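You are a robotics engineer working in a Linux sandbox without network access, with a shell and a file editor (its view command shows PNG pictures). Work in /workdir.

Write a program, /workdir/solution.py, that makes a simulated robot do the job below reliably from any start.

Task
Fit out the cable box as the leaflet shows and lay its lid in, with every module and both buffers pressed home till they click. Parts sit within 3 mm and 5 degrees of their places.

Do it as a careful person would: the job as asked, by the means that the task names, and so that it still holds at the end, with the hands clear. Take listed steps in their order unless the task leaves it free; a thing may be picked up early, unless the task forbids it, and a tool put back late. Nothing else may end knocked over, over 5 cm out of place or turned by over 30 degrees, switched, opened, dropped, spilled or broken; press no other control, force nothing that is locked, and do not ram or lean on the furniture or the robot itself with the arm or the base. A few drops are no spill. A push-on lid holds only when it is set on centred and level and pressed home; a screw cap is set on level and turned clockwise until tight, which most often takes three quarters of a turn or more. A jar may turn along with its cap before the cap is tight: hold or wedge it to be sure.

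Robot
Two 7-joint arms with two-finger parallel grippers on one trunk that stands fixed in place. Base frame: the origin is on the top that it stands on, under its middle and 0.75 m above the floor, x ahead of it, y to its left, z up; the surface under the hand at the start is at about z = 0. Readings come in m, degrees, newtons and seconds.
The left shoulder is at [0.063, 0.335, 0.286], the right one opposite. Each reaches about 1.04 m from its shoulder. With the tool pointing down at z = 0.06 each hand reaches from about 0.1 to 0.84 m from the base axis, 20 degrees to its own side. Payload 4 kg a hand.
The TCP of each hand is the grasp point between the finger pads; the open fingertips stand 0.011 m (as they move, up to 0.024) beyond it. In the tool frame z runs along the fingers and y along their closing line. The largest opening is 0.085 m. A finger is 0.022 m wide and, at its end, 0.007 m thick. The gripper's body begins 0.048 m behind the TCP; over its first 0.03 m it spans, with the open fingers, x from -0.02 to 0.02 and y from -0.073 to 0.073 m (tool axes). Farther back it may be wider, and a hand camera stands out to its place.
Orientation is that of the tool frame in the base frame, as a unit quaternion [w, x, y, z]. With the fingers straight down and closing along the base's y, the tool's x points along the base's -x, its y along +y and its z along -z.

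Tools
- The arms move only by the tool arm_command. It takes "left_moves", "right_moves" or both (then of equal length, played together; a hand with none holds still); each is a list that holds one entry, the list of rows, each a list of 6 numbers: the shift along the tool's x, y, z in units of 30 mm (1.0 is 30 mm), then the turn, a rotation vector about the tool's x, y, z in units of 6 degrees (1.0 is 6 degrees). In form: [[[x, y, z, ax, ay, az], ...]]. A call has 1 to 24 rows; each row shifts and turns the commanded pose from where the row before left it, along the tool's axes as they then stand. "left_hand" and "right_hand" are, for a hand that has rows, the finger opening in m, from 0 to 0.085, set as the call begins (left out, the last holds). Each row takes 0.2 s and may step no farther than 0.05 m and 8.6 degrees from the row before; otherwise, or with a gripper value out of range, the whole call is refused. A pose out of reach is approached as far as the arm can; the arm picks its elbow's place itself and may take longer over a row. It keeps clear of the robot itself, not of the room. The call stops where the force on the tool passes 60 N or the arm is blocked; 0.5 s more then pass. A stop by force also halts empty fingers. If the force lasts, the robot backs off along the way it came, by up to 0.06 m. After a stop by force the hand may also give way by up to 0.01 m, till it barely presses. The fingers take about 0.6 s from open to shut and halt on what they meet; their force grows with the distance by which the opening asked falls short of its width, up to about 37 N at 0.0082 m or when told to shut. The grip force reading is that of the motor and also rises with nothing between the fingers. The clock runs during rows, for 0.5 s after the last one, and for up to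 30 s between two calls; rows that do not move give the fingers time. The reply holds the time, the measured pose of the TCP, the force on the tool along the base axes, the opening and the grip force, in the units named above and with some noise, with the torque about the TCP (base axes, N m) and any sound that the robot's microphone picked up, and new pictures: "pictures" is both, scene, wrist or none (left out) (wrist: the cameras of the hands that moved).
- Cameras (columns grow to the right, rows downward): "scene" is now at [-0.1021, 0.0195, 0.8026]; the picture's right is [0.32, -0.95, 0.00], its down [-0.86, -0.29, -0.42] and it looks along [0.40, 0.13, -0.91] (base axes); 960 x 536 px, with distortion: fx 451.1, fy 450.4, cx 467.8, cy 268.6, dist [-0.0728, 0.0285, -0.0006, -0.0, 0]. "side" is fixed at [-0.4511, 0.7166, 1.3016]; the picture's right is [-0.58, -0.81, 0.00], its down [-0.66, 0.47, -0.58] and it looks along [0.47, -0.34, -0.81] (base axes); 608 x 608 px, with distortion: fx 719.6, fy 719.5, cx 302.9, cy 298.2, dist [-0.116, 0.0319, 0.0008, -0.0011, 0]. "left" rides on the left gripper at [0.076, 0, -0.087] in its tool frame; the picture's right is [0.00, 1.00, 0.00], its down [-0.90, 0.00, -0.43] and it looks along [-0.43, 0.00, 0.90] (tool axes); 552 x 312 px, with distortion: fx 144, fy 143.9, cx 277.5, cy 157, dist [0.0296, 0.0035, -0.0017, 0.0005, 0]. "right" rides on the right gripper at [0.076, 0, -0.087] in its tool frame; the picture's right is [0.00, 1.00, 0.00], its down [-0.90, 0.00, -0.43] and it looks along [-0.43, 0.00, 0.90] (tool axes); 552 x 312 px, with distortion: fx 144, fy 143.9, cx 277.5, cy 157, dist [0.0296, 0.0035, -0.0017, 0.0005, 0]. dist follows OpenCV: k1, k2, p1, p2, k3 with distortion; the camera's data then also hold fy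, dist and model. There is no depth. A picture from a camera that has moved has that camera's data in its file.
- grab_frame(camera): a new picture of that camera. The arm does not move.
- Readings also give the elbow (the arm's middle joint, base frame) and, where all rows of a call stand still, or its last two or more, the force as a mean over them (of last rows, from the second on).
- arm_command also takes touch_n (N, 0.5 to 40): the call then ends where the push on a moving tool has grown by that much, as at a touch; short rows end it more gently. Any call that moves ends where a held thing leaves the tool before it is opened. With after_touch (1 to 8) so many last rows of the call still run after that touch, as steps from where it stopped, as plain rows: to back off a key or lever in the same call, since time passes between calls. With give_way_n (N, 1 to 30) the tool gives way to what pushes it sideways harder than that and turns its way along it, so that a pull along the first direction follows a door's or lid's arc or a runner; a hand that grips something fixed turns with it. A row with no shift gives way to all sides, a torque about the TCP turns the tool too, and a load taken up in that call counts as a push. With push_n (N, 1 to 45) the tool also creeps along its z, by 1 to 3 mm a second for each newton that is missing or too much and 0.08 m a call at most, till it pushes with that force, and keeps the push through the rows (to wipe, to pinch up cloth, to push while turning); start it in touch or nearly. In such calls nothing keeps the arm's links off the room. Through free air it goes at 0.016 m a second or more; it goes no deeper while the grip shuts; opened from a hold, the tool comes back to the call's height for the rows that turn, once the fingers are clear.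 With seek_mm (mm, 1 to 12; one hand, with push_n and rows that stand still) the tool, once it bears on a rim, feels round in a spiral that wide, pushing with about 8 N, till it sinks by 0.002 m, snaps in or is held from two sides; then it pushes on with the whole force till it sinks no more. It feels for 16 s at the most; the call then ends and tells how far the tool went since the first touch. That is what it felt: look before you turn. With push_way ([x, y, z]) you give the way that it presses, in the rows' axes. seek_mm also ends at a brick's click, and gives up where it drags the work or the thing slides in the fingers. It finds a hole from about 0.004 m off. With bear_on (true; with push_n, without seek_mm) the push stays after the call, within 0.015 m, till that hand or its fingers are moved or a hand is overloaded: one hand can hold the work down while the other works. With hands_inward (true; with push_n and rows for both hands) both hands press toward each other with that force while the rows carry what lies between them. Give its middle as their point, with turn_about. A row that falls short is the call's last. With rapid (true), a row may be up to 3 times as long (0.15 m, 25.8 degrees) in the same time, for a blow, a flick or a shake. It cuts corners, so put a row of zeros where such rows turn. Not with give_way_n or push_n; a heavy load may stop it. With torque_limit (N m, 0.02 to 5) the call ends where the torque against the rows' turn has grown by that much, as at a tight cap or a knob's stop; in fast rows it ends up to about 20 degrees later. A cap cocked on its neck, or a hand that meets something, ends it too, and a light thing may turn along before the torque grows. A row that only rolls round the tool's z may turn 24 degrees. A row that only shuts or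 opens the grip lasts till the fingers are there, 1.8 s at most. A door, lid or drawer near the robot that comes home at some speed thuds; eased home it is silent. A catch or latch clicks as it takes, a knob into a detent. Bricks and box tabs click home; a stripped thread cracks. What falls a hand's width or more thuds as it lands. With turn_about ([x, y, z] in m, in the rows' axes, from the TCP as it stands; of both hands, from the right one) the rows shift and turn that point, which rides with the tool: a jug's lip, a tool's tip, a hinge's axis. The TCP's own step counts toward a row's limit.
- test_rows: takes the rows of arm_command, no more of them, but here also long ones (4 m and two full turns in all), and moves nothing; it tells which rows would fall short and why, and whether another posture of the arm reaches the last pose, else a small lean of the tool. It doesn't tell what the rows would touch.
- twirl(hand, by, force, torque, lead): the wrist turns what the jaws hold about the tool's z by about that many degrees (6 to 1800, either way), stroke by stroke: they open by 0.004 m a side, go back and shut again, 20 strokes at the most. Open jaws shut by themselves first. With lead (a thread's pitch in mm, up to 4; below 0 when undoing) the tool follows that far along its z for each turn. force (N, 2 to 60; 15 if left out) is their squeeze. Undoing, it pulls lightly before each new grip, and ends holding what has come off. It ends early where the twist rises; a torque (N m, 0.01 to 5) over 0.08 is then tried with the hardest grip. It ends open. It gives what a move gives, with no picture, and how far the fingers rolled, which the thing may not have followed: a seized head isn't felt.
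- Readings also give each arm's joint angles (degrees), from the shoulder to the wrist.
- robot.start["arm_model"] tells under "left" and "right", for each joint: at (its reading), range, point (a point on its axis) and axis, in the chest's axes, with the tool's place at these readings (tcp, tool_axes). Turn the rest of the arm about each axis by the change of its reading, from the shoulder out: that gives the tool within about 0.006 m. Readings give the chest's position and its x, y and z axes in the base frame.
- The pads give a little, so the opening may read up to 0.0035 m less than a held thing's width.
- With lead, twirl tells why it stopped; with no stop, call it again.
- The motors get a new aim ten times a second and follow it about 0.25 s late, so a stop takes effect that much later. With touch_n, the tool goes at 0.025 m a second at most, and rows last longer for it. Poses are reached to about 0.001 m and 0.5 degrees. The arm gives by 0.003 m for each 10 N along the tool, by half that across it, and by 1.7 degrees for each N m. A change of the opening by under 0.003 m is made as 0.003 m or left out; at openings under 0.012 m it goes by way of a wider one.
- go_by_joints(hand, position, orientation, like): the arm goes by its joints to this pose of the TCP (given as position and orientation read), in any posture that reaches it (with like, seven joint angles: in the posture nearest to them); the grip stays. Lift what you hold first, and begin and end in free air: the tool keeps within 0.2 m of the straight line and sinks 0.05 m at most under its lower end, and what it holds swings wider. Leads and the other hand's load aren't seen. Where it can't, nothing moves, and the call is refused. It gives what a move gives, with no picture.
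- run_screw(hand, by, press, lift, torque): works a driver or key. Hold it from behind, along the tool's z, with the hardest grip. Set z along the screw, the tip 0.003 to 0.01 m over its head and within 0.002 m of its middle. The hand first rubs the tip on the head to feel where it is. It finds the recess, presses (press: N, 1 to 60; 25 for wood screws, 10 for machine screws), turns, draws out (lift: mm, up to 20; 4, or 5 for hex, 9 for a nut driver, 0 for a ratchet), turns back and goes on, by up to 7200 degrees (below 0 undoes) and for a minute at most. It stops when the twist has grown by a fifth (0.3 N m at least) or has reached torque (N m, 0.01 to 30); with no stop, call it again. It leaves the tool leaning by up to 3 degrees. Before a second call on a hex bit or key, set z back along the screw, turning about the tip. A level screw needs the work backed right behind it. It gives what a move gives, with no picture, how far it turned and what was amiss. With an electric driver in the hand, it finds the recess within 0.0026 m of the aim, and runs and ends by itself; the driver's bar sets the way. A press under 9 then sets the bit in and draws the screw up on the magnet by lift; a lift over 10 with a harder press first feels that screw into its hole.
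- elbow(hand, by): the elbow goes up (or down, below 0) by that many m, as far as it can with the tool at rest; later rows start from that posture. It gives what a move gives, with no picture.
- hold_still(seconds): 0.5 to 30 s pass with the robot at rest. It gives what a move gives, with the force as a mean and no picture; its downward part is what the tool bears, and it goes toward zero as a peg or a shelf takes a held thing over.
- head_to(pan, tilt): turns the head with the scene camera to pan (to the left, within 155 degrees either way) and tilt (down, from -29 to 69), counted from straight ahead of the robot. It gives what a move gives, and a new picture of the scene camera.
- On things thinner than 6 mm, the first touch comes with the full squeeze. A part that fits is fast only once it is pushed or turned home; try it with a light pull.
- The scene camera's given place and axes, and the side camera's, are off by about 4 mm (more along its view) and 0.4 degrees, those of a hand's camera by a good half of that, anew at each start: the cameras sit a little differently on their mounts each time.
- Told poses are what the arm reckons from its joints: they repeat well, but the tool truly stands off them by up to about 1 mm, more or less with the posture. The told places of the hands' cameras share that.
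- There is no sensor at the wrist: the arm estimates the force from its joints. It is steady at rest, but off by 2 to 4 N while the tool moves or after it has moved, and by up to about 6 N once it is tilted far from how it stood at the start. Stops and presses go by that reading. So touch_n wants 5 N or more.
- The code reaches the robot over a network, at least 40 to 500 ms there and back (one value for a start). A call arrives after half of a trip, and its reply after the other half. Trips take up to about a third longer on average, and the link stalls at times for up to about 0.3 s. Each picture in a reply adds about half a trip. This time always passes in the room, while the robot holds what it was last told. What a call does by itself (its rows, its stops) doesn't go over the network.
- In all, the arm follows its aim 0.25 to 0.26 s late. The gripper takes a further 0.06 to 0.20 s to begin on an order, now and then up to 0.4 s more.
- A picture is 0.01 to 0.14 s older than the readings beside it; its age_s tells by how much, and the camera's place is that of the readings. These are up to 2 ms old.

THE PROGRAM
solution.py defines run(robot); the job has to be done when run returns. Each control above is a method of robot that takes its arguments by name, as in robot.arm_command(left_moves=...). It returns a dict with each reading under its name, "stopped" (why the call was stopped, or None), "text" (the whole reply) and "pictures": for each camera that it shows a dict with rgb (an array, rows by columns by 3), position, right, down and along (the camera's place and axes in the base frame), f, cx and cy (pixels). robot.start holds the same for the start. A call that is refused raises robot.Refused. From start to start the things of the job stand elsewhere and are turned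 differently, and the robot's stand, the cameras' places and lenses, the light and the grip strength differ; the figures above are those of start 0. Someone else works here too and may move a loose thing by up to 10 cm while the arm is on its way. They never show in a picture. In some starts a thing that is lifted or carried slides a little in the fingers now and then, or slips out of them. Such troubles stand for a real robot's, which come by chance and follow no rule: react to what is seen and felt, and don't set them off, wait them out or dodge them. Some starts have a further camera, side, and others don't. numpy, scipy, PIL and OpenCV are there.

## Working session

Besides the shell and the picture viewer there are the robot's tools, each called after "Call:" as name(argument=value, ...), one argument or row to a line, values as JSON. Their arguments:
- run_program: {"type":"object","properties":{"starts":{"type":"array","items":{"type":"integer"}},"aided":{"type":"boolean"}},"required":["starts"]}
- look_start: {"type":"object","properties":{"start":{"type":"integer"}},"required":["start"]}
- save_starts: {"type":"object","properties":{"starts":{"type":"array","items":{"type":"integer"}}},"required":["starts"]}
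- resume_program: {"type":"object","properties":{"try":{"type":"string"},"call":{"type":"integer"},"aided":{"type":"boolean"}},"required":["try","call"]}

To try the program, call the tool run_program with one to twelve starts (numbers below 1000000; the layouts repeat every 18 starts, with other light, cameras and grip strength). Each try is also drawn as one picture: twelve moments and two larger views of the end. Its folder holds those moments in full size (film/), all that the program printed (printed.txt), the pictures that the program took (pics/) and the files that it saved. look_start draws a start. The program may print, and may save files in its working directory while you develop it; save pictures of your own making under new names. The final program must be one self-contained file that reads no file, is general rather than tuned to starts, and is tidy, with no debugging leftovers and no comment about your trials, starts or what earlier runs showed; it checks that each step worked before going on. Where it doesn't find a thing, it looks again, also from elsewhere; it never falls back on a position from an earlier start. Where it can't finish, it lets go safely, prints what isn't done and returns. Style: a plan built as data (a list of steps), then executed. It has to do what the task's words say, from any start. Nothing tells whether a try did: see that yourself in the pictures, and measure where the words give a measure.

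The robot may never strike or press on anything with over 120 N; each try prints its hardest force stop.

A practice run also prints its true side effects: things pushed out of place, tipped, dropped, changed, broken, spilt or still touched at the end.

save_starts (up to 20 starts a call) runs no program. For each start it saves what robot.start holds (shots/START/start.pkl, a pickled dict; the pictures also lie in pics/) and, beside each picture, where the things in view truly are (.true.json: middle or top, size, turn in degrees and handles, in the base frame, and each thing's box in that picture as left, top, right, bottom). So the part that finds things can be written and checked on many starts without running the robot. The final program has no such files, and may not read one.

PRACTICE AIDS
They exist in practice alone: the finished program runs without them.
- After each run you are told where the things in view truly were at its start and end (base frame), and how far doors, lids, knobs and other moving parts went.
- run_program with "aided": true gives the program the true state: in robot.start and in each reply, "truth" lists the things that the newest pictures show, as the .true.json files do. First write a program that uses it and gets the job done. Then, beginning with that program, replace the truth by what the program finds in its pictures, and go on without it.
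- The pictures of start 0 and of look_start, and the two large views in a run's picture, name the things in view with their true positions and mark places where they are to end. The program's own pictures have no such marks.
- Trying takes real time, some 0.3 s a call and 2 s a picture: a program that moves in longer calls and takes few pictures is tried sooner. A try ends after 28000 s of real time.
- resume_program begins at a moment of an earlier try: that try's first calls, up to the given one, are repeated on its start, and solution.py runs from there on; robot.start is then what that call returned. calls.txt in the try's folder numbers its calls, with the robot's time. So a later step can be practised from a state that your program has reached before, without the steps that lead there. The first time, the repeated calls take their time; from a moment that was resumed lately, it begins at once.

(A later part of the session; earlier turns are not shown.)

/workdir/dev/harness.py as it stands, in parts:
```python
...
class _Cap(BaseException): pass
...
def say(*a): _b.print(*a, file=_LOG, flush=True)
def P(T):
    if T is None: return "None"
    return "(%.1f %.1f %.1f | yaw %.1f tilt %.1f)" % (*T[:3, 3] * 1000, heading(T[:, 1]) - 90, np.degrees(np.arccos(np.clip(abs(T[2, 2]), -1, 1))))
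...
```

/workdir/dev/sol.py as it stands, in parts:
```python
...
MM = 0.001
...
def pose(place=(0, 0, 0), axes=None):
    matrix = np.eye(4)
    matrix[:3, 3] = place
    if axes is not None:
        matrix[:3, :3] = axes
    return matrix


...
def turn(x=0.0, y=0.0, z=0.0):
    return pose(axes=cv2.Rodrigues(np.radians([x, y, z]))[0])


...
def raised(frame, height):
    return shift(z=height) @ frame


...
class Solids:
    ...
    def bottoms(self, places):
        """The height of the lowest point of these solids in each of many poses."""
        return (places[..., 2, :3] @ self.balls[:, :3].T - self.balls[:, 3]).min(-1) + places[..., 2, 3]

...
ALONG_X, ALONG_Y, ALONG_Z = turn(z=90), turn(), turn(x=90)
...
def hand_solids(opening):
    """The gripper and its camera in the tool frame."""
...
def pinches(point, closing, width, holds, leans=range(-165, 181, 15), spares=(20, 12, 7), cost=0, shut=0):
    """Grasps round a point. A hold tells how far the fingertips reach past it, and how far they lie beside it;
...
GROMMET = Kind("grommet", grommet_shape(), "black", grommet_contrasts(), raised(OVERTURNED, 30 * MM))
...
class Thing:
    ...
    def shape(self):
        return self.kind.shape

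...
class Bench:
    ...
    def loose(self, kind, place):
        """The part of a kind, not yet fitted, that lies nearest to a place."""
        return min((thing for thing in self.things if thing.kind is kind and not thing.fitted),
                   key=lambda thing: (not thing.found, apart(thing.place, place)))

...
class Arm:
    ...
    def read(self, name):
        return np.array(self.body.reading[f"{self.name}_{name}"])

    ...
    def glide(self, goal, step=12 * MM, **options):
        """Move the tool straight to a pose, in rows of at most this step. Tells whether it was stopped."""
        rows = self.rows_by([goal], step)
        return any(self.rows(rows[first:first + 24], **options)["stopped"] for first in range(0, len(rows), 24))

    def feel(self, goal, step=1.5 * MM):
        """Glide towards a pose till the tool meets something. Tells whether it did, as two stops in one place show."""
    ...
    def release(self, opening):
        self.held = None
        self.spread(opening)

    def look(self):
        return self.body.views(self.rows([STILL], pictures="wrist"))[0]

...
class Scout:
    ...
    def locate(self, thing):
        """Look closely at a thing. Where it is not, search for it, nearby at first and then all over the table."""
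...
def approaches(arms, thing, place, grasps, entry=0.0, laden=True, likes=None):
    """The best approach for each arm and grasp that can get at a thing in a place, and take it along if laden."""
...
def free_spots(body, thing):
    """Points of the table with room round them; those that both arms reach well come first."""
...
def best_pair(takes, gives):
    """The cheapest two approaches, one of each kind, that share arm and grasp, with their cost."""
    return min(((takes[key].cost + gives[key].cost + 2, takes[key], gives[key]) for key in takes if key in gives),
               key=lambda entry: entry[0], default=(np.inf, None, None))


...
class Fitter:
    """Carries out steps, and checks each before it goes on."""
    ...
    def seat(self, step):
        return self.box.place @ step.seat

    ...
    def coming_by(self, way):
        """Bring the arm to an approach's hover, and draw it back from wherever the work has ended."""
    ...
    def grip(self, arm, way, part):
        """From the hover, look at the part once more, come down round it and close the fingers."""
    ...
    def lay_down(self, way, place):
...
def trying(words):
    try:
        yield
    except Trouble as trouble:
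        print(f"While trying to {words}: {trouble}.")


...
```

```bash
cd /workdir && sed -n 60,100p runs/027_start58/log.txt | cut -c1-330; ls runs/027_start58 runs/027_start58/film
```

```text
   c348 t1143 cpu32 go_ {'hand': 'left', 'like': [136.0, 37.0, 0.0, 101.0, -0.0, 42.0, -1.0]} (-273.6 10.3 81.3 | yaw 45.2 tilt 0.4) q [134, 37, -3, 101, 2, 42, -3] F [0.3, 1.1, -0.4] w37.6   
   c349 test_rows {'left_moves': 4} every row is in reach
   c350 t1146 cpu32 arm {'left_moves': 12, 'touch_n': 6} (-274.2 10.3 21.1 | yaw 44.7 tilt 0.5) q [136, 43, -1, 103, 2, 34, -3] F [1.1, 1.5, 0.6] w37.6   
   c351 t1148 cpu32 arm {'left_moves': 8, 'touch_n': 6} (-274.1 10.0 16.2 | yaw 45.3 tilt 0.3) q [135, 44, -2, 103, 2, 33, -3] F [1.8, 1.2, 1.1] w38.0  stopped in row 8 (left hand): the force on the tool changed by as much as was asked; the commanded pose now lies on the row's line, as far along as th 
   c352 t1150 cpu32 arm {'left_moves': 5, 'touch_n': 6} (-274.2 9.9 16.1 | yaw 45.2 tilt 0.1) q [135, 44, -2, 103, 2, 33, -3] F [0.3, 1.1, 2.1] w38.0  stopped in row 4 (left hand): the force on the tool changed by as much as was asked; the commanded pose now lies on the row's line, as far along as th 
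   c353 t1151 cpu32 arm {'left_moves': 1, 'left_hand': 0.058} (-274.2 9.9 16.1 | yaw 45.2 tilt 0.1) q [135, 44, -2, 103, 2, 33, -3] F [-0.1, 0.9, 1.2] w58.0   
   c354 t1152 cpu32 arm {'left_moves': 1} (-273.9 10.0 22.2 | yaw 45.2 tilt 0.0) q [135, 43, -2, 103, 2, 34, -3] F [0.3, 1.0, 0.6] w58.0   
   c355 t1153 cpu32 arm {'left_moves': 5} (-273.5 9.7 81.0 | yaw 44.7 tilt 0.0) q [134, 37, -3, 101, 2, 42, -3] F [0.7, 1.4, -0.1] w58.0   
   c356 t1155 cpu32 go_ {'hand': 'left', 'like': [137.0, 37.0, 0.0, 109.0, -0.0, 34.0, -17.0]} (-257.7 38.4 52.5 | yaw 59.9 tilt 0.1) q [138, 37, 1, 109, -2, 34, -16] F [-0.4, 0.6, 0.5] w58.0   
   c357 t1156 cpu32 arm {'left_moves': 1, 'pictures': 'wrist'} (-257.6 38.3 52.4 | yaw 59.7 tilt 0.1) q [138, 37, 1, 109, -1, 34, -16] F [-0.6, 0.4, 0.5] w58.0   
   view 12 left
   c358 t1157 cpu32 go_ {'hand': 'left', 'like': [146.0, 39.0, 0.0, 114.0, 0.0, 28.0, 4.0]} (-281.1 104.0 26.9 | yaw 30.0 tilt 0.2) q [145, 39, -2, 113, 2, 28, 1] F [0.0, 0.9, 0.8] w57.6   
   c359 t1158 cpu32 arm {'left_moves': 1, 'pictures': 'wrist'} (-281.3 103.7 27.2 | yaw 30.1 tilt 0.2) q [145, 39, -2, 113, 2, 28, 1] F [0.0, 0.8, 0.7] w58.0   
   view 13 left
 note grommet (-264.0 20.4 -2.9 | yaw -135.1 tilt 90.0) sup 0.80 shown 100 score 0.63 ok
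 move grommet left via (294.6 -183.4 -8.7 | yaw 90.0 tilt 0.0) take 1.2 (-283.0 1.5 17.5 | yaw 44.9 tilt 30.0) op58 give 2.8 (294.6 -163.0 18.1 | yaw 90.0 tilt 60.0) op58 16.2s
   c360 t1175 cpu48 arm {'left_moves': 1, 'left_hand': 0.058} (-281.2 103.7 27.1 | yaw 30.1 tilt 0.2) q [145, 39, -2, 113, 2, 28, 1] F [-0.1, 0.9, 0.7] w58.0   
   c361 t1176 cpu48 go_ {'hand': 'left', 'like': [145.0, 34.0, -2.0, 112.0, 2.0, 35.0, 2.0]} (-282.5 104.1 68.0 | yaw 30.1 tilt 0.1) q [145, 34, -2, 112, 2, 35, 1] F [0.4, 1.7, 0.0] w58.0   
   c362 t1180 cpu48 go_ {'hand': 'left', 'like': [136.0, 58.0, 0.0, 62.0, -0.0, 90.0, -1.0]} (-283.9 1.1 84.2 | yaw 44.8 tilt 30.0) q [136, 58, -1, 62, 0, 90, -1] F [0.5, 1.7, 1.4] w58.0   
   c363 test_rows {'left_moves': 5} every row is in reach
   c364 t1181 cpu48 arm {'left_moves': 1, 'pictures': 'wrist'} (-283.8 1.3 84.0 | yaw 44.8 tilt 30.0) q [136, 58, -1, 62, 0, 90, -1] F [0.3, 1.7, 1.5] w58.0   
   view 14 left
 note grommet (-264.0 20.8 -2.9 | yaw -135.3 tilt 90.0) sup 0.69 shown 45 score 0.00 ok
   c365 t1182 cpu48 arm {'left_moves': 1} (-282.6 2.4 82.9 | yaw 44.8 tilt 30.0) q [136, 58, -1, 62, 0, 90, -1] F [-0.2, 3.1, -0.1] w57.6   
   c366 t1184 cpu48 arm {'left_moves': 12, 'touch_n': 6} (-282.7 2.8 23.6 | yaw 44.8 tilt 30.1) q [135, 63, -1, 63, 0, 84, -1] F [0.1, 1.5, 1.4] w57.6   
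   c367 t1187 cpu48 arm {'left_moves': 15, 'touch_n': 6} (-282.6 2.0 13.3 | yaw 44.8 tilt 30.1) q [135, 64, -1, 63, 0, 83, -1] F [-0.1, 1.8, 1.3] w58.0  stopped in row 11 (left hand): the force on the tool changed by as much as was asked; the commanded pose now lies on the row's line, as far along as t 
   c368 t1188 cpu48 arm {'left_moves': 8, 'touch_n': 6} (-282.7 2.0 13.3 | yaw 44.8 tilt 30.0) q [135, 64, -1, 63, 1, 83, -1] F [0.2, 1.2, 1.0] w58.0  stopped in row 4 (left hand): the force on the tool changed by as much as was asked; the commanded pose now lies on the row's line, as far along as th 
   c369 t1189 cpu48 arm {'left_moves': 1} (-282.4 2.3 17.1 | yaw 44.8 tilt 30.0) q [135, 64, -1, 63, 1, 83, -1] F [0.2, 2.0, 1.3] w58.0   
   c370 t1190 cpu48 arm {'left_moves': 1, 'left_hand': 0.035} (-282.5 2.3 17.4 | yaw 44.8 tilt 30.0) q [135, 64, -1, 63, 1, 83, -1] F [0.2, 2.4, 1.8] w38.0   
   c371 t1192 cpu48 arm {'left_moves': 2} (-282.9 2.1 24.8 | yaw 44.8 tilt 30.0) q [135, 63, -1, 63, 1, 84, -1] F [0.3, 2.3, 3.5] w36.8   
   c372 t1193 cpu48 arm {'left_moves': 5} (-282.5 1.7 82.2 | yaw 44.8 tilt 30.1) q [135, 58, -2, 62, 1, 90, -2] F [1.1, 2.7, 0.2] w35.6   
PRINT While trying to slide a grommet into the right notch: the grommet slipped out of the fingers.
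   c373 t1197 cpu49 go_ {'hand': 'left', 'like': [135.0, 31.0, 0.0, 104.0, -0.0, 45.0, 15.0]} (-251.2 23.0 115.4 | yaw 29.9 tilt 0.0) q [133, 31, -3, 104, 2, 45, 13] F [0.1, 0.2, 1.1] w35.6   
   c374 t1197 cpu49 arm {'left_moves': 1, 'pictures': 'wrist'} (-251.3 23.4 114.5 | yaw 29.9 tilt 0.0) q [133, 31, -3, 104, 2, 45, 13] F [-0.5, 0.3, 0.5] w35.6   
   view 15 left
   c375 t1200 cpu49 go_ {'hand': 'left', 'like': [143.0, 28.0, 0.0, 118.0, 0.0, 34.0, 37.0]} (-238.7 105.5 86.6 | yaw 0.0 tilt 0.1) q [144, 28, 2, 118, -2, 34, 38] F [-0.5, 0.0, 0.2] w35.6   
   c376 t1200 cpu49 arm {'left_moves': 1, 'pictures': 'wrist'} (-238.7 105.6 86.4 | yaw 0.1 tilt 0.1) q [144, 28, 2, 118, -2, 34, 38] F [-0.2, 0.0, -0.1] w35.6   
   view 16 left
   c377 t1207 cpu49 go_ {'hand': 'left', 'like': [138.0, 27.0, 0.0, 120.0, -0.0, 33.0, -78.0]} (-210.5 88.9 86.2 | yaw -240.1 tilt 0.3) q [139, 27, 1, 120, -1, 33, -77] F [-0.1, 1.0, -0.8] w35.6   
   c378 t1208 cpu49 arm {'left_moves': 1, 'pictures': 'wrist'} (-210.5 88.8 86.3 | yaw -240.2 tilt 0.2) q [139, 27, 1, 120, -1, 33, -77] F [-0.2, 1.0, -0.9] w35.6   
   view 17 left
runs/027_start58:
calls.txt
film
film.png
log.txt
pics
printed.txt
solution.py
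state6.pkl
views.pkl

runs/027_start58/film:
00_1011s.png
01_1066s.png
02_1122s.png
03_1181s.png
04_1245s.png
05_1313s.png
06_1383s.png
07_1458s.png
08_1535s.png
09_1616s.png
10_1702s.png
11_1743s.png
```

```bash
cd /workdir && cat src/25_shapes.py
```

```text
# ---------------------------------------------------------------- shapes of the parts

EDGE_STEP = 3 * MM
DOWN = turn(y=180)
ALONG_X, ALONG_Y, ALONG_Z = turn(z=90), turn(), turn(x=90)


def line(start, end, bulge=(0, 0, 0)):
    """Samples of an edge, each a point, a direction and, on a round wall, the wall's normal."""
    way = np.subtract(end, start)
    count = max(1, round(np.linalg.norm(way) / EDGE_STEP))
    return [(start + way * (index + 0.5) / count, unit(way), bulge) for index in range(count)]


def loop(points):
    return [sample for start, end in zip(points, np.roll(points, -1, 0)) for sample in line(start, end)]


def oblong(x, y, z):
    (left, front), (right, back) = extent(x, y)
    return loop([(left, front, z * MM), (right, front, z * MM), (right, back, z * MM), (left, back, z * MM)])


def spokes(count):
    return spins(np.array([0, 0, 1]), np.arange(count) * 2 * np.pi / count)[:, :, 0]


def ring(radius, z, x=0, y=0):
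    return [((spoke * radius + (x, y, z)) * MM, np.cross((0, 0, 1), spoke), (0, 0, 0))
            for spoke in spokes(max(8, round(2 * np.pi * radius * MM / EDGE_STEP)))]


def barrel(radius, z):
    walls = [line((spoke * radius + (0, 0, z[0])) * MM, (spoke * radius + (0, 0, z[1])) * MM, spoke)
             for spoke in spokes(24)]
    return sum(walls, ring(radius, z[0]) + ring(radius, z[1]))


def rims(solids):
    """Samples of the outer edges of a union of boxes."""
    samples = []
    for place, half, _ in solids.parts:
        for first, second in itertools.combinations(CORNERS, 2):
            if (first != second).sum() == 1:
                edge = line(carry(place, first * half), carry(place, second * half))
                around = (CORNERS * (first == second)) @ place[:3, :3].T * 0.2 * MM
                inside = solids.gaps(np.array(edge)[:, :1] + around) < 0
                samples += itertools.compress(edge, inside.sum(1) == 2)
    return samples


@dataclass(eq=False)
class Grasp:
    tool: np.ndarray
    width: float
    cost: float
    spares: tuple
    shut: float = 0.0


def fingertip(opening):
    """How far the fingertips stand beyond the TCP."""
    return np.sqrt(0.05715 ** 2 - (opening / 2 - 0.0055) ** 2) - 0.033


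@cache
def hand_solids(opening):
    """The gripper and its camera in the tool frame."""
    half, tip = opening / 2 / MM, fingertip(opening) / MM
    joint, knee = np.array([0, half + 26, tip - 51]), np.array([0, 55 + half / 5.3, -60 - half / 1.7])
    finger = (block(11, (half, half + 7), (tip - 37, tip)) + block(7.5, (half + 1, half + 13), (tip - 37, tip - 6.5), 1)
              + block(14, (half, half + 26), (tip - 54, tip - 37), 4)
              + rod((joint + (6, 0, 0)) * MM, (knee + (6, 0, 0)) * MM, 9 * MM).paired("x"))
    return (finger.paired("y") + block(21, 56, (-102, -47), 15) + rod((0, 0, -0.12), (0, 0, -0.31), 0.046)
            + block((-56, -28), 22, (-120, -78), 8) + block((36, 103), 22, (-119, -75), 20)
            + block((28, 80), 48, (-168, -135), 12))


def pinches(point, closing, width, holds, leans=range(-165, 181, 15), spares=(20, 12, 7), cost=0, shut=0):
    """Grasps round a point. A hold tells how far the fingertips reach past it, and how far they lie beside it;
    a spare by how much wider the fingers may open, and shut to what opening they are driven."""
    frame = pose(np.array(point) * MM) @ closing
    return [Grasp(frame @ turn(y=lean) @ DOWN @ turn(z=flip) @ shift(beside * MM, 0, past * MM - fingertip(width * MM)),
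                  width * MM, rank, spares, shut * MM)
            for rank, (past, beside) in enumerate(holds, cost) for lean in leans for flip in (0, 180)]


def pokes(point, closing=ALONG_Y, width=0):
    """Poses of the fingertips just over a point on a part's top, from which to press on it."""
    return pinches(point, closing, width, [(-8, 0)], range(-30, 31, 15), (0,))


class Shape:
    """A rigid part. Its x runs along the box, its y to the box's back and its z up from its foot."""

    def __init__(self, solids, edges, grasps=(), rests=(), symmetry=1, presses=()):
        self.solids, self.edges, self.presses = solids, np.array(edges, float), presses
        self.corners = solids.corners()
        self.middle = (self.corners.min(0) + self.corners.max(0)) / 2
        self.radius = np.linalg.norm(self.corners - self.middle, axis=1).max()
        self.likes = [turn(z=360 * index / symmetry) for index in range(symmetry)]
        self.rests = [self.laid(rest) for rest in rests]
        lying = np.reshape([rest @ like for rest in self.rests for like in self.likes], (-1, 4, 4))
        self.grasps = [grasp for grasp in grasps if hand_solids(grasp.width).bottoms(lying @ grasp.tool).max() > 0]

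    def laid(self, attitude):
        """The pose in which the part, turned like this, lies on a table with its middle over the origin."""
        x, y, _ = attitude[:3, :3] @ self.middle
        return pose((-x, -y, -(self.edges[:, 0] @ attitude[2, :3]).min()), attitude[:3, :3])

    def showing(self, eye, edges):
        """Which of the edge samples show from an eye that is given in the part's frame."""
        grazing = np.abs((unit(edges[:, 0] - eye) * edges[:, 2]).sum(1)) < np.sin(np.pi / 24)
        return grazing & ~self.solids.hide(eye, edges[:, 0])

    @cached_property
    def sketch(self):
        """A few edge samples, directions all round, and which samples show from each direction."""
        edges = self.edges[np.random.default_rng(0).permutation(len(self.edges))[:180]]
        sights = unit(np.array([way for way in itertools.product(range(-4, 5), repeat=3) if 4 in np.abs(way)]))
        return edges, sights, np.array([self.showing(self.middle + sight * (0.2 + self.radius), edges)
                                        for sight in sights])


UPRIGHT, OVERTURNED = turn(), turn(y=180)
ANY_FACE = (UPRIGHT, turn(y=90), turn(x=90), OVERTURNED)


def box_shape():
    walls = (block(160, 62.5, (0, 3)) + block(160, (59.5, 62.5), (3, 58)).paired("y")
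             + (block((157, 160), 59.5, (3, 32)) + block((157, 160), (15, 59.5), (32, 58)).paired("y")).paired("x"))
    webs = joined(block(x, (-6.6, 30.6), (3, 24)) for x in ((20.9, 34.1), (75.9, 89.1), (130.9, 140)))
    solids = walls + webs.paired("x") + block(140, (-14, -6.6), (3, 24)) + block(140, (30.6, 38), (3, 24))
    grasps = [grasp for y in (-61, 61) for grasp in pinches((0, y, 45), ALONG_Y, 3, [(15, 0)], range(-45, 46, 15))]
    return Shape(solids, rims(solids) + oblong(30, (-50, -30), 4), grasps, [UPRIGHT])


def frame_shape():
    rails = (block(152, (-70.3, -52.6), (15, 18)) + block(152, (51.8, 70.3), (15, 18))
             + block(160, (61.4, 70.3), (18, 22)) + block(165, (64, 67), (0, 15)).paired("y"))
    end = (block((152, 167.6), 70.3, (15, 18)) + block((160, 167.6), (-41.6, 70.3), (18, 22))
           + block((152, 167.6), (-70.3, -41.6), (18, 22)) + block((162, 165), (22, 64), (0, 15)).paired("y")
           + block((120.3, 149), (-55, -25.3), (0, 5.7)))
    solids = rails + end.paired("x")
    grasps = [grasp for y, cost in ((61.2, 0), (-61.4, 4))
              for grasp in pinches((0, y, 18), ALONG_Y, 17.5, [(14, 0), (8, 0)], range(-45, 46, 15), cost=cost)]
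    return Shape(solids, rims(solids) + ring(3, 5.7, -130, -35) + ring(3, 5.7, 130, -35), grasps, [UPRIGHT], 1,
                 pokes((0, 71, 22)))


def lid_shape():
    solids = block(159, 50.5, (0, 3)) + block(35, 3, (3, 18))
    grasps = pinches((0, 0, 12), ALONG_Y, 6.5, [(7, 0), (3.5, 0), (1, 0), (-1, 0)], range(-45, 46, 15))
    return Shape(solids, rims(solids), grasps, [UPRIGHT], 2, pokes((0, 0, 18)))


def module_shape(span):
    """A module, which is pressed with the fingers so far apart."""
    solids = block(20.3, 18.3, (0, 17)) + block(22.3, 22.3, (17, 33))
    grasps = (pinches((0, 0, 27), ALONG_Y, 45, [(7, 0), (3, 0)]) + pinches((0, 0, 27), ALONG_X, 45, [(7, 0), (3, 0)])
              + pinches((0, 0, 5), ALONG_Y, 36.6, [(4, 0)], range(135, 226, 15))
              + pinches((0, 0, 5), ALONG_X, 40.6, [(4, 0)], range(135, 226, 15))
              + pinches((0, 0, 16.5), ALONG_Z, 33, [(-8, 0)], cost=3))
    presses = pokes((0, 0, 33), ALONG_X, span) + pokes((0, 0, 33)) * (not span)
    return Shape(solids, rims(solids), grasps, ANY_FACE, 2, presses)


def grommet_shape():
    solids = block((1.75, 5.8), 18.9, (0, 30)).paired("x") + block(1.75, 14.6, (4, 30))
    grasps = (pinches((0, 0, 22), ALONG_X, 12, [(7, 0), (3, 0)]) + pinches((0, 0, 8), ALONG_X, 12, [(7, 0)], range(135, 226, 15))
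              + pinches((0, 0, 15), ALONG_Y, 38, [(4, 0), (-1, 0), (-4.5, 0)], shut=35)
              + pinches((0, 0, 15), ALONG_Z, 30, [(4, 0), (-5, 0)], cost=3, shut=27))
    return Shape(solids, rims(solids), grasps, ANY_FACE, 2, pokes((0, 0, 30), ALONG_X))


def grommet_contrasts():
    """Pairs of a paler and a darker point: on the ring of each face, and across the groove in the foot."""
    rings = [[(x, 9.3 * y, 16.3 + 9.3 * z), (x, 9.3 * y, 13.3 + 9.3 * z)] for x in (-5.8, 5.8) for y, z, _ in spokes(24)]
    groove = [[(x, y, 0), (0, y, 0)] for x in (-3.8, 3.8) for y in range(-12, 13, 3)]
    return np.array(rings + groove) * MM


BUFFER_DRUMS = ((2.75, (0, 6.3)), (6.4, (6.3, 18)))


def buffer_shape():
    grasps = (pinches((0, 0, 15), ALONG_Y, 12.5, [(2, 6)], [30])
              + pinches((0, 0, 12), ALONG_Y, 12.5, [(4.5, 0), (3, 6), (3, -6)], range(45, 181, 15))
              + pinches((0, 0, 9), ALONG_Z, 18, [(4.5, 0), (3, 7), (3, -7)], [90], cost=2))
    for skew, middle, width in ((22, 12, 16), (72, 9, 19.5)):
        for closing in (turn(x=skew), turn(x=-skew)):
            grasps += pinches((0, 0, middle), closing, width, [(4.5, 0), (3, 6), (3, -6)], range(45, 136, 15), cost=4)
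    return Shape(joined(drum(*size) for size in BUFFER_DRUMS), sum((barrel(*size) for size in BUFFER_DRUMS), []),
                 grasps, [turn(y=90), OVERTURNED], 24, pokes((0, 0, 18)))


def holder_shape():
    solids = block(45, 18, (0, 12))
    return Shape(solids, rims(solids), rests=[UPRIGHT, turn(x=90)], symmetry=2)


@dataclass(eq=False)
class Kind:
    name: str
    shape: Shape
    colour: str = None
    marks: list = ()
    twin: np.ndarray = None


MODULE, QUARTER = module_shape(0), turn(z=90)
BOX = Kind("box", box_shape())
FRAME = Kind("frame", frame_shape())
LID = Kind("lid", lid_shape())
SWITCH = Kind("switch", module_shape(22), "red", oblong(10, 15.5, 33), QUARTER)
SOCKET = Kind("socket", MODULE, "black", oblong(2, (15.7, 19.7), 33) + oblong(2, (-19.7, -15.7), 33), QUARTER)
CHARGER = Kind("charger", MODULE, "blue", oblong(7, (5.2, 11.2), 33) + oblong(7, (-11.2, -5.2), 33), QUARTER)
DATA = Kind("data module", MODULE, "white", oblong(6.5, 5.25, 33), QUARTER)
GROMMET = Kind("grommet", grommet_shape(), "black", grommet_contrasts(), raised(OVERTURNED, 30 * MM))
BUFFER = Kind("buffer", buffer_shape(), "pale")
HOLDER = Kind("buffer holder", holder_shape(), "wood")
```

```bash
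cd /workdir && cat dev/x_drop.py dev/resume.py dev/build.py | cut -c1-220; grep -n " move grommet\|PRINT While" runs/025_start58/log.txt | cut -c1-200; for r in 025_start55 025_start56 025_start63 024_start53; do echo $r; grep " hold\|PRINT While\|STEP slide" runs/$r/log.txt | cut -c1-70 | awk '{printf "%s; ", $0}' | cut -c1-900; echo; done
```

```text
import re as _re
_start = int(_re.search(r"start(\d+)", _os.getcwd()).group(1)) if "start" in _os.getcwd() else 0
_cfg = eval(open('/workdir/dev/drop.txt').read())
_rng = np.random.default_rng(_cfg.get('seed', 0) + _start); _dropped = set(); _enter2 = Fitter.enter
def _dropping(self, arm, way, step):
    k = _FULL.index(step); key = round(float(self.bench.leaflet[0, 3]) * 1000)
    if k in _cfg.get(_start, _cfg.get('all', ())) and k not in _dropped:
        _dropped.add(k); _N[2] -= 1
        arm.glide(pose(np.append(_rng.normal(0, 0.015, 2) * _rng.choice([0, 1, 1]), 0)) @ arm.tool)
        part, arm.held = arm.held, None; w = arm.opening
        arm.spread(w + 0.006); arm.spread(0); part.found = False
        say(" DROP", part.kind.name, P(part.place))
        raise Trouble("dropped on purpose")
    return _enter2(self, arm, way, step)
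Fitter.enter = _dropping
_note2 = Scout.note
def _noted2(self, thing, guess, good=True):
    if not thing.found or not good or guess.play is FREE:
        m = carry(guess.place, thing.shape.middle)
        say(" est", (m * 1e3).round().tolist(), "truth", [(np.round(np.array(t["centre"]) * 1e3).tolist(), t["yaw"], t["tilt"]) for t in getattr(self.body, "truth", []) if thing.kind.name in t["name"] and "holder" not in
    return _note2(self, thing, guess, good)
Scout.note = _noted2
say("cwd", _os.getcwd())
def _resumed(self):
    b = self.bench; run_, k = open('/workdir/dev/resume.txt').read().split()
    things, mounts, b.height, b.leaflet, _N[0] = _pickle.load(open(f'/workdir/runs/{run_}/state{k}.pkl', 'rb'))
    b.mounts.update(mounts)
    for t, (p, f, g) in zip(b.things, things): t.place, t.found, t.fitted = p, f, g
del PLAN[:int(open('/workdir/dev/resume.txt').read().split()[1])]
Fitter.prepare = _resumed
Fitter.make_room = lambda self, steps: None
import glob,sys,os
os.chdir('/workdir')
s='\n\n'.join(open(f).read() for f in sorted(glob.glob('src/*.py')))
open('dev/sol.py','w').write(s)
a=sys.argv[1:]
if a==['final']: open('solution.py','w').write(s)
elif a: open('solution.py','w').write(s+''.join('\n\n'+open(f'dev/{n}.py').read() for n in a))
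436: move grommet right SEAT take 2.7 (-122.1 25.5 25.5 | yaw -92.4 tilt 45.0) op32 give 1.4 (336.2 -292.9 53.5 | yaw -224.5 tilt 45.0) op24 1.9s
497: move grommet right SEAT take 0.3 (-253.6 -47.9 29.9 | yaw 0.0 tilt 15.0) op32 give 1.1 (108.3 -513.2 57.9 | yaw -224.6 tilt 15.0) op24 0.6s
514:PRINT While trying to slide a grommet into the right notch: the grommet slipped out of the fingers.
562: move grommet left via (-273.7 25.1 10.2 | yaw 0.0 tilt 90.0) take 3.6 (74.3 -209.3 17.2 | yaw 17.8 tilt 45.0) op50 give 3.5 (-293.8 10.1 30.3 | yaw 0.0 tilt 45.0) op50 32.5s
587:PRINT While trying to slide a grommet into the right notch: the grommet slipped out of the fingers.
628: move grommet left via (294.6 -198.4 -2.9 | yaw 90.0 tilt 90.0) take 0.3 (-256.7 25.4 15.7 | yaw -17.7 tilt 0.0) op58 give 0.1 (294.6 -183.4 15.7 | yaw -270.0 tilt 0.0) op58 28.4s
647:PRINT While trying to slide a grommet into the right notch: the grommet slipped out of the fingers.
688: move grommet left via (-263.1 20.7 -2.9 | yaw -135.0 tilt 90.0) take 0.4 (-263.3 10.0 15.7 | yaw -194.4 tilt 0.0) op58 give 0.1 (-273.7 10.1 15.7 | yaw 45.0 tilt 0.0) op58 27.6s
708:PRINT While trying to slide a grommet into the right notch: the fingers did not close on the grommet as they should.
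755: move grommet right via (-263.1 -0.5 -2.9 | yaw -225.0 tilt 90.0) take 0.5 (-278.3 -84.2 15.7 | yaw -166.6 tilt 0.0) op58 give 0.1 (-273.7 10.1 15.7 | yaw -45.0 tilt 0.0) op58 27.4s
772:PRINT While trying to slide a grommet into the right notch: the grommet slipped out of the fingers.
025_start55
 note buffer holder (280.1 45.3 -5.7 | yaw 84.7 tilt 0.0) sup 0.95 sho;  hold [-0.1  0.4 -0.1] [ 0. -0.  0.];  hold [-0.   0.5 -0. ] [ 0.  0. -0.];  hold [-1.1  0.5 -0.3] [0.  0.1 0. ];  hold [-0.8  0.9 -0.3] [0. 0. 0.];  hold [-0.2  0.3 -0. ] [ 0. -0. -0.];  hold [-0.1  0.1 -0. ] [ 0. -0.  0.];  hold [0.9 0.1 0.2] [ 0. -0.  0.];  hold [0.9 0.2 0.2] [-0.  -0.1  0.1];  hold [-0.2  0.2 -0.1] [ 0.  -0.  -0.2];  hold [-0.1  0.1 -0. ] [ 0.  -0.  -0.1]; STEP slide a grommet into the left notch call 310;  hold [0.  0.2 0. ] [ 0. -0.  0.];  hold [0.  0.1 0. ] [ 0.  -0.   0.1]; STEP slide a grommet into the right notch call 342;  hold [-0.1  0.5 -0. ] [0. 0. 0.];  hold [-0.1  0.5 -0. ] [0. 0. 0.];  hold [0.  0.4 0.3] [0.3 0.4 0.1];  hold [-0.   0.5  0.3] [0.7 0.4 0. ];  hold [-0.  -0.2 -0. ] [ 0.  0. -0.];  hold [-0.  -0.1 -0. ] [ 0. -0. -0.];  hold [0.1 0.3 0. ] [-0. -0.  0.];  hold [0.  0.4 0. 

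025_start56
 note buffer holder (147.2 13.2 -0.9 | yaw -40.3 tilt 0.0) sup 0.89 sh;  hold [0.4 0.1 0.1] [ 0.  0. -0.];  hold [0.1 0.  0.1] [ 0.  0. -0.];  hold [-0.1  0.1 -0. ] [ 0.  0. -0.];  hold [ 0.2 -0.   0.1] [ 0.  -0.  -0.1];  hold [-0.2 -0.1  0. ] [ 0.   0.  -0.1];  hold [-0.3  0.  -0.1] [ 0.   0.  -0.2];  hold [ 0.  0. -0.] [ 0.  0. -0.];  hold [ 0.2 -0.  -0. ] [ 0.  -0.  -0.1];  hold [-0.6  0.  -0.2] [ 0.  -0.  -0.2];  hold [-0.5  0.2 -0.2] [ 0. -0. -0.]; STEP slide a grommet into the left notch call 214; PRINT While trying to slide a grommet into the left notch: the left ar;  hold [0.1 0.6 0. ] [-0.  -0.   0.1];  hold [0.1 0.8 0. ] [ 0. -0.  0.]; STEP slide a grommet into the right notch call 263;  hold [-0.1 -0.1 -0. ] [ 0.   0.  -0.1];  hold [-0.   0.1 -0. ] [ 0. -0. -0.];  hold [0.3 0.6 0.2] [-0.8  0.1 -0.1];  hold [0.1 0.5 0.1] [-0.7  0.3 -0.2];  hold [ 0.  -0.1  0. ] [ 0.  0. -0.];  

025_start63
 note buffer holder (252.6 365.0 -7.7 | yaw -57.5 tilt 0.0) sup 0.91 s;  hold [ 0.7 -0.2  0.2] [ 0. -0.  0.];  hold [0.8 0.1 0.2] [-0.  -0.  -0.1];  hold [1.1 0.1 4.2] [ 0.  -0.   0.2];  hold [1.  0.1 4.1] [ 0.  0. -0.];  hold [-0.1 -0.2  0. ] [-0.  0. -0.];  hold [-0.2  0.  -0. ] [-0.   0.   0.1];  hold [0.1 0.6 0.1] [-0.   0.   0.3];  hold [0.4 0.7 0.1] [ 0. -0. -0.];  hold [ 0.2 -0.1 -0. ] [ 0.  -0.  -0.1];  hold [ 0.2 -0.2 -0. ] [ 0.  -0.  -0.1]; STEP slide a grommet into the left notch call 242;  hold [ 0.  -0.1  0. ] [-0.  0.  0.];  hold [ 0. -0.  0.] [0. 0. 0.]; STEP slide a grommet into the right notch call 274;  hold [-0.1  0.1 -0.1] [ 0.   0.  -0.1];  hold [-0.1  0.6 -0.1] [0. 0. 0.];  hold [-0.1  0.4  0.2] [ 1.1 -0.2 -0.1];  hold [-0.1  0.5  0.2] [ 1.  -0.2 -0. ];  hold [-0.1  0.2 -0. ] [-0.  0.  0.];  hold [-0.2  0.3 -0. ] [-0.  0.  0.]; PRINT While trying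 to click a buffer i

024_start53
 note buffer holder (81.1 46.9 -11.3 | yaw -40.4 tilt 0.0) sup 0.97 sh;  hold [-0.1  0.1  5.6] [0. 0. 0.];  hold [-0.  0.  6.] [ 0.  0. -0.];  hold [-0.3  0.1 -0.1] [ 0.  -0.  -0.1];  hold [-0.1 -0.  -0. ] [-0.   0.   0.1]; PRINT While trying to click a socket into bay 3: the socket slipped ou;  hold [0.3 0.3 0.1] [-0.  0. -0.];  hold [ 0.1  0.2 -0. ] [-0.  -0.   0.2];  hold [0.  0.3 0.1] [ 0.  0. -0.];  hold [0.3 0.3 0.1] [ 0.   0.  -0.2];  hold [-0.5  0.3 -0.2] [ 0.  -0.  -0.1];  hold [-0.3  0.4 -0.1] [ 0. -0.  0.]; STEP slide a grommet into the left notch call 321;  hold [-0. -0. -0.] [-0.  0. -0.];  hold [-0.1  0.1 -0. ] [-0.  0.  0.]; STEP slide a grommet into the right notch call 357;  hold [-0.   0.2  3.3] [ 0.  -0.   0.2];  hold [0.  0.5 0. ] [-0.  0. -0.];  hold [ 0.5 -0.   0. ] [0.6 0.4 0.5];  hold [ 0.4 -0.3  0.1] [0.5 0.4 0.4];  hold [-0.   0.2 -0. ] [-0.  0.  0.];  hold [-0.
```

```bash
cd /workdir && for n in 514 587 647 708 772; do sed -n "$((n-7)),$((n))p" runs/025_start58/log.txt | sed -e "s/'//g" -e 's/ q \[[^]]*\]//' -e 's/, like: \[[^]]*\]//' | cut -c1-150; echo; done; grep -n "left the tool" runs/025_start58/calls.txt | head; sed -n 1,3p runs/025_start58/calls.txt | cut -c1-300
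```

```text
   c320 t782 cpu131 arm {right_moves: 1, right_hand: 0.0} (-253.4 -47.4 29.8 | yaw -0.1 tilt 15.2) F [0.2, -0.1, 1.7] w12.0   
   c321 t783 cpu131 arm {right_moves: 2} (-253.4 -47.4 36.2 | yaw -0.1 tilt 15.1) F [0.7, -0.3, 0.8] w12.0   
   c322 t784 cpu131 arm {right_moves: 5} (-252.8 -47.9 95.5 | yaw -0.1 tilt 15.1) F [1.2, -0.3, 1.1] w12.0   
   c323 t787 cpu132 go_ {hand: right} (-163.2 123.4 171.9 | yaw 15.4 tilt 37.7) F [0.3, -0.2, 1.6] w12.0   
   c324 t790 cpu132 go_ {hand: right} (-153.7 -134.8 139.6 | yaw -30.0 tilt 11.0) F [1.5, 0.5, 0.8] w11.6   
   c325 t793 cpu132 go_ {hand: right} (2.2 -189.1 118.0 | yaw -62.0 tilt 22.1) F [1.3, 1.1, 0.2] w11.6   
   c326 t796 cpu132 go_ {hand: right} (172.8 -218.5 127.4 | yaw -120.0 tilt 18.6) F [1.0, 0.2, 1.4] w0.0 [heard: thud] stopped (right hand): the held 
PRINT While trying to slide a grommet into the right notch: the grommet slipped out of the fingers.

   c375 t933 cpu169 go_ {hand: left} (-293.9 10.6 95.6 | yaw -0.1 tilt 44.8) F [1.9, 2.0, 1.6] w29.6   
   c376 test_rows {left_moves: 4} every row is in reach
   c377 t936 cpu169 arm {left_moves: 12, touch_n: 6} (-294.0 9.5 36.1 | yaw 0.0 tilt 45.2) F [0.2, 1.4, 2.3] w29.6   
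   c378 t938 cpu169 arm {left_moves: 8, touch_n: 6} (-293.8 9.9 32.3 | yaw 0.1 tilt 45.2) F [1.9, 1.6, 1.9] w29.6  stopped in row 7 (left hand): the f
   c379 t939 cpu169 arm {left_moves: 6, touch_n: 6} (-294.0 9.7 32.1 | yaw -0.0 tilt 45.0) F [0.8, 1.2, 1.8] w0.0  stopped in row 4 (left hand): the f
   c380 t940 cpu169 arm {left_moves: 1} (-293.4 9.4 36.4 | yaw 0.0 tilt 45.0) F [0.8, 1.4, 1.0] w0.0   
   c381 t942 cpu169 arm {left_moves: 5} (-293.5 10.6 96.2 | yaw 0.0 tilt 45.0) F [1.4, 1.3, 1.5] w0.0   
PRINT While trying to slide a grommet into the right notch: the grommet slipped out of the fingers.

   c417 t1065 cpu202 arm {left_moves: 1} (-256.8 25.6 81.9 | yaw -17.6 tilt 0.2) F [0.5, 0.8, -0.2] w58.0   
   c418 t1068 cpu202 arm {left_moves: 13, touch_n: 6} (-257.2 25.2 21.7 | yaw -17.5 tilt 0.5) F [-0.8, 2.3, 1.9] w58.0   
   c419 t1071 cpu202 arm {left_moves: 16, touch_n: 6} (-257.4 25.7 10.6 | yaw -17.6 tilt 0.3) F [0.4, 0.1, 3.0] w58.4  stopped in row 11 (left hand): 
   c420 t1072 cpu202 arm {left_moves: 8, touch_n: 6} (-257.5 25.3 10.6 | yaw -17.5 tilt 0.3) F [0.6, 1.0, 2.4] w58.4  stopped in row 4 (left hand): th
   c421 t1073 cpu202 arm {left_moves: 1} (-255.6 25.6 16.0 | yaw -17.5 tilt 0.5) F [0.2, 0.2, -0.2] w58.0   
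   c422 t1074 cpu202 arm {left_moves: 1, left_hand: 0.0} (-255.6 26.2 16.5 | yaw -17.6 tilt 0.1) F [0.2, 1.7, 3.2] w37.6   
   c423 t1076 cpu202 arm {left_moves: 1} (-255.7 24.5 32.4 | yaw -17.5 tilt 0.4) F [0.4, 0.8, -0.3] w0.0  stopped in row 1 (left hand): the force on t
PRINT While trying to slide a grommet into the right notch: the grommet slipped out of the fingers.

   c460 t1189 cpu233 arm {left_moves: 12, touch_n: 6} (-264.4 9.5 21.8 | yaw -194.3 tilt 0.0) F [-0.2, 1.4, 1.5] w57.6   
   c461 t1192 cpu233 arm {left_moves: 16, touch_n: 6} (-264.3 9.6 10.6 | yaw -194.3 tilt 0.0) F [-0.1, 1.2, 0.9] w58.0  stopped in row 12 (left hand):
   c462 t1194 cpu233 arm {left_moves: 9, touch_n: 6} (-264.3 9.6 10.6 | yaw -194.3 tilt 0.0) F [0.5, 1.8, 1.0] w58.0  stopped in row 4 (left hand): th
   c463 t1194 cpu233 arm {left_moves: 1} (-263.2 9.3 16.1 | yaw -194.7 tilt 0.2) F [-1.3, 0.9, 0.1] w57.6   
   c464 t1196 cpu233 arm {left_moves: 1, left_hand: 0.0} (-263.7 8.8 29.7 | yaw -194.8 tilt 0.5) F [5.6, 4.3, 30.0] w21.6   
   c465 t1198 cpu233 arm {left_moves: 1, left_hand: 0.058} (-263.8 8.9 29.9 | yaw -194.7 tilt 0.5) F [0.8, -0.1, 0.6] w58.4   
   c466 t1199 cpu233 arm {left_moves: 5} (-263.0 10.7 68.0 | yaw -194.2 tilt 0.2) F [-0.5, 1.4, -0.8] w58.4   
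PRINT While trying to slide a grommet into the right notch: the fingers did not close on the grommet as they should.

   c503 t1310 cpu265 arm {right_moves: 9, touch_n: 6} (-278.4 -83.9 10.7 | yaw -166.4 tilt 0.1) F [0.6, 0.9, 2.6] w58.0  stopped in row 4 (right hand)
   c504 t1311 cpu265 arm {right_moves: 1} (-277.4 -84.8 15.7 | yaw -167.0 tilt 0.1) F [0.4, 1.2, 0.9] w58.0   
   c505 t1312 cpu265 arm {right_moves: 1, right_hand: 0.0} (-277.6 -84.8 16.4 | yaw -167.0 tilt 0.1) F [0.6, 0.0, 2.3] w38.0   
   c506 t1313 cpu265 arm {right_moves: 1} (-277.1 -85.0 20.8 | yaw -167.0 tilt 0.1) F [0.2, 1.0, 2.0] w38.0   
   c507 t1314 cpu265 arm {right_moves: 6} (-278.7 -84.2 82.3 | yaw -166.6 tilt 0.1) F [-0.3, 1.0, 0.6] w38.0   
   c508 t1316 cpu265 go_ {hand: right} (-197.8 76.9 124.8 | yaw -148.1 tilt 21.9) F [-0.3, 0.3, 1.4] w38.0   
   c509 t1320 cpu265 go_ {hand: right} (-234.7 41.3 95.8 | yaw -96.3 tilt 10.6) F [-0.1, 1.5, 1.6] w0.0  stopped (right hand): the held thing left the
PRINT While trying to slide a grommet into the right notch: the grommet slipped out of the fingers.

1 4.1 s go_by_joints
2 7.0 s go_by_joints
3 9.6 s go_by_joints
```

```bash
cd /workdir && cat > dev/x_flat.py <<'EOF'
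def _flat_test(self, step):
    bench, body = self.bench, self.body
    part = bench.loose(GROMMET, self.seat(step)); shape = part.shape
    def ways(place, grasps): return approaches(body.arms, part, place, grasps)
    def lay_flat():
        self.scout.locate(part)
        if abs(part.place[2, 0]) > 0.9: return
        grasps = pinches((0, 0, 15), ALONG_Y, 38, [(4, 0), (-1, 0), (-4.5, 0)], shut=35)
        takes = ways(part.place, grasps)
        spot = free_spots(body, part)[0]
        cost, take, give, place = min(((*best_pair(takes, ways(p, grasps)), p) for p in [pose(spot) @ turn(z=y) @ shape.rests[1] for y in range(0, 360, 45)]), key=lambda e: e[0])
        say(" X layflat", cost, P(take.stroke[-1]), P(give.stroke[-1]))
        with self.coming_by(take) as arm: self.grip(arm, take, part)
        self.lay_down(give, place)
        self.scout.locate(part)
    for tilt, past, beside, shut in eval(open('/workdir/dev/flat.txt').read()):
        _N[2] = 0
        with trying("test"):
            lay_flat()
            grasps = [g for s in (1, -1) for g in pinches((0, 0, 15), ALONG_Y, 38, [(past, s * beside)], [90 - tilt, -90 + tilt], shut=shut)]
            take = min(ways(part.place, grasps).values(), key=lambda w: w.cost, default=None)
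            if not take: say(" X none", tilt, past, beside, shut); continue
            with self.coming_by(take) as arm:
                self.grip(arm, take, part); ws = [arm.opening]; low = arm.tool; place = part.place
                say(" X test", tilt, past, beside, shut, "bottom %.1f" % ((hand_solids(0.038).bottoms(low) - bench.height) * 1e3), "gf", arm.read("grip_force"))
                arm.look()
                for h in (3, 7, 30):
                    arm.glide(raised(low, h * MM)); ws.append(arm.opening)
                arm.look()
                arm.glide(raised(low, 3 * MM)); ws.append(arm.opening)
                arm.feel(raised(low, -4 * MM)); ws.append(arm.opening)
                say(" X widths", (np.array(ws) * 1e3).round(1))
                arm.release(take.opening); part.place = place
    raise _Cap()
Fitter.carry_out = _flat_test
EOF
echo "[(0,4,0,35),(30,-1,0,35),(30,-1,0,35),(45,-4.5,0,35),(45,2,6.5,35),(30,2,5,35),(30,-1,0,33),(45,-4.5,0,33),(30,-1,0,0),(45,-4.5,0,0),(0,4,0,0)]" > dev/flat.txt
echo "025_start55 5" > dev/resume.txt; python dev/build.py harness resume x_flat; grep -n "STEP" runs/025_start55/log.txt | sed -n 6p; grep -c REFUSED runs/025_start55/log.txt;  awk '/STEP slide a grommet into the left/{print prev} /^   c[0-9]* t/{prev=$0}' runs/025_start55/log.txt | cut -c1-80; sed -n 300,320p runs/025_start55/calls.txt
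```

```text
479:STEP slide a grommet into the left notch call 310
1
   c310 t765 cpu118 arm {'left_moves': 1, 'pictures': 'wrist'} (233.9 -331.8 127
300 747.5 s arm_command
301 748.4 s arm_command
302 749.5 s arm_command
303 750.7 s arm_command
304 753.7 s arm_command
305 755.4 s arm_command
306 759.7 s arm_command
307 761.1 s arm_command
308 762.6 s arm_command
309 764.3 s arm_command
310 765.1 s arm_command
311 769.4 s go_by_joints
312 770.6 s go_by_joints
313 771.5 s arm_command
314 774.8 s go_by_joints
315 775.7 s arm_command
316 777.7 s arm_command
317 780.0 s go_by_joints
318 780.2 s test_rows
319 781.1 s arm_command
320 782.0 s arm_command
```

Call:
resume_program(
  try="025_start55",
  call=310,
)

```text
start 55: the program ran to its end; ended at 1249 s after 273 calls; force stops 0; side effects: none; picture: runs/028_start55/film.png
truly, at the start (base frame, m): 
truly, at the end (base frame, m): 
While trying to test: the fingers did not close on the grommet as they should.
While trying to test: the fingers did not close on the grommet as they should.
```

```bash
cd /workdir && grep " X \|PRINT\|^   view" runs/028_start55/log.txt | awk '/view/{printf " v%s",$2; next}{printf "\n%s",$0}' | cut -c1-200; echo; grep -B3 "PRINT" runs/028_start55/log.txt | sed -e "s/'//g" -e 's/ q \[[^]]*\]//' | cut -c1-170; cat dev/show.py | head -40
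```

```text
 v0 v1
 X layflat 6.381301111918798 (215.3 15.0 23.3 | yaw 8.9 tilt 60.0) (162.9 63.0 22.7 | yaw -135.0 tilt 30.0) v2
PRINT While trying to test: the fingers did not close on the grommet as they should. v3 v4
 X layflat 6.473227596804902 (214.9 15.5 23.3 | yaw 10.6 tilt 60.0) (162.9 46.4 22.7 | yaw -225.0 tilt 30.0) v5
PRINT While trying to test: the fingers did not close on the grommet as they should. v6 v7 v8
 X test 30 -1 0 35 bottom 1.1 gf 29.4 v9 v10
 X widths [38. 38. 38. 38. 38. 38.] v11 v12 v13
 X test 45 -4.5 0 35 bottom 1.2 gf 28.2 v14 v15
 X widths [38. 38. 38. 38. 38. 38.] v16 v17 v18
 X test 45 2 6.5 35 bottom 1.0 gf 28.9 v19 v20
 X widths [38. 38. 38. 38. 38. 38.] v21 v22 v23
 X test 30 2 5 35 bottom 0.8 gf 29.0 v24 v25
 X widths [38. 38. 38. 38. 38. 38.] v26 v27 v28
 X test 30 -1 0 33 bottom 0.8 gf 57.4 v29 v30
 X widths [38. 38. 38. 38. 38. 38.] v31 v32 v33
 X test 45 -4.5 0 33 bottom 1.7 gf 57.6 v34 v35
 X widths [38. 38. 38. 38. 38. 38.] v36 v37 v38
 X test 30 -1 0 0 bottom 0.9 gf 94.7 v39 v40
 X widths [38. 38. 38. 38. 38. 38.] v41 v42 v43
 X test 45 -4.5 0 0 bottom 1.3 gf 94.2 v44 v45
 X widths [38. 38. 38. 38. 38. 38.] v46 v47 v48
 X test 0 4 0 0 bottom 2.6 gf 94.6 v49 v50
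 X widths [38. 38. 38. 38. 38. 38.]

   c328 t805 cpu2 arm {right_moves: 1, right_hand: 0.058} (215.9 15.4 22.9 | yaw 8.5 tilt 60.2) F [-1.9, -0.7, 2.6] w58.4   
   c329 t806 cpu2 arm {right_moves: 2} (215.9 15.7 29.0 | yaw 8.5 tilt 60.2) F [-1.9, -0.7, 0.1] w58.4   
   c330 t808 cpu2 arm {right_moves: 5} (267.2 22.4 59.6 | yaw 9.1 tilt 60.0) F [-3.6, -0.3, 0.2] w58.4   
PRINT While trying to test: the fingers did not close on the grommet as they should.
--
   c348 t847 cpu4 arm {left_moves: 1, left_hand: 0.058} (215.1 15.5 22.7 | yaw 10.3 tilt 59.8) F [-1.9, -1.5, 0.9] w58.0   
   c349 t848 cpu4 arm {left_moves: 2} (215.3 15.3 29.8 | yaw 10.3 tilt 59.8) F [-1.2, -1.2, 1.2] w58.4   
   c350 t850 cpu4 arm {left_moves: 5} (266.9 25.5 59.3 | yaw 10.8 tilt 60.2) F [-1.9, 0.4, 3.0] w58.4   
PRINT While trying to test: the fingers did not close on the grommet as they should.
# show.py run kindname v1,v2.. [r z] [overlay 0/1] ; several groups separated by '/'
from rec import *
import sys
ims=[]
for g in ' '.join(sys.argv[2:]).split('/'):
    a=g.split(); ns=[int(x) for x in a[2].split(',')]; V=load(a[0],upto=max(ns)+1); r,z=(int(a[3]),int(a[4])) if len(a)>3 else (25,6)
    name,_,k=a[1].partition(':'); name=name.replace('_',' ')
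    for n in ns:
        v=V[n]; ts=[p for kk,p,f in v.meta['things'] if kk==name]
        if name=='all': ims.append(draw(v,[(KINDS[kk].shape,p) for kk,p,f in v.meta['things']] if len(a)>5 else [],z)); continue
        p=ts[int(k or 0)] if name[0].isalpha() else pose(np.array(eval(name))/1000)
        sh=KINDS[name].shape if name[0].isalpha() else None
        ims.append(draw(v,[(sh,p)] if len(a)>5 else [],z,carry(p,sh.middle) if sh else p[:3,3],r))
vis.sheet(ims,int(sys.argv[1]),'a.png')
```

```bash
cd /workdir && grep -B9 "PRINT" runs/028_start55/log.txt | grep -v "left_hand: 0.058" | sed -e "s/'//g" -e 's/ q \[[^]]*\]//' | cut -c1-150 | grep -v "58.4"; grep " note" runs/028_start55/log.txt | head -8; cd dev; python show.py 3 028_start55 all 9,10,14,15,49,50 0 1 && echo ok
```

```text
   view 2 right
 note grommet (195.8 12.1 -3.5 | yaw -171.1 tilt 0.0) sup 0.96 shown 37 score 0.00 ok
   c327 t804 cpu2 arm {right_moves: 1, right_hand: 0.035} (217.0 15.8 24.1 | yaw 8.5 tilt 60.2) F [-1.8, -1.9, 5.0] w33.6   
PRINT While trying to test: the fingers did not close on the grommet as they should.
--
   view 5 left
 note grommet (195.6 11.0 -3.5 | yaw -169.6 tilt 0.0) sup 0.97 shown 37 score 0.00 ok
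   c344 t840 cpu4 arm {left_moves: 1} (266.0 24.8 59.6 | yaw 10.4 tilt 60.0) F [0.0, -0.4, 4.2] w57.3   
   c345 t843 cpu4 arm {left_moves: 12, touch_n: 6} (215.7 13.1 29.5 | yaw 10.8 tilt 60.1) F [-0.2, -1.0, 0.8] w57.3   
   c346 t844 cpu4 arm {left_moves: 3, touch_n: 6} (215.2 15.6 23.0 | yaw 10.2 tilt 60.1) F [-1.0, -1.5, 2.8] w57.3   
   c347 t846 cpu4 arm {left_moves: 1, left_hand: 0.035} (215.1 15.4 24.7 | yaw 10.2 tilt 60.3) F [-1.9, -0.7, 5.1] w35.7   
   c348 t847 cpu4 arm {left_moves: 1, left_hand: 0.058} (215.1 15.5 22.7 | yaw 10.3 tilt 59.8) F [-1.9, -1.5, 0.9] w58.0   
PRINT While trying to test: the fingers did not close on the grommet as they should.
 note grommet (195.1 11.9 -3.5 | yaw -171.1 tilt 0.0) sup 0.88 shown 132 score 0.69 ok
 note grommet (195.8 12.1 -3.5 | yaw -171.1 tilt 0.0) sup 0.96 shown 37 score 0.00 ok
 note grommet (194.9 11.8 -3.5 | yaw -169.4 tilt 0.0) sup 0.75 shown 111 score 0.62 ok
 note grommet (195.6 11.0 -3.5 | yaw -169.6 tilt 0.0) sup 0.97 shown 37 score 0.00 ok
 note grommet (199.1 12.6 2.3 | yaw 10.5 tilt 90.0) sup 0.84 shown 83 score 0.65 ok
 note grommet (198.7 12.3 2.3 | yaw 10.4 tilt 90.0) sup 0.92 shown 39 score 0.00 ok
 note grommet (199.2 12.1 2.3 | yaw 10.2 tilt 90.0) sup 0.78 shown 107 score 0.62 ok
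 note grommet (200.1 13.0 2.3 | yaw 10.3 tilt 90.0) sup 0.94 shown 31 score 0.00 ok
ok
```

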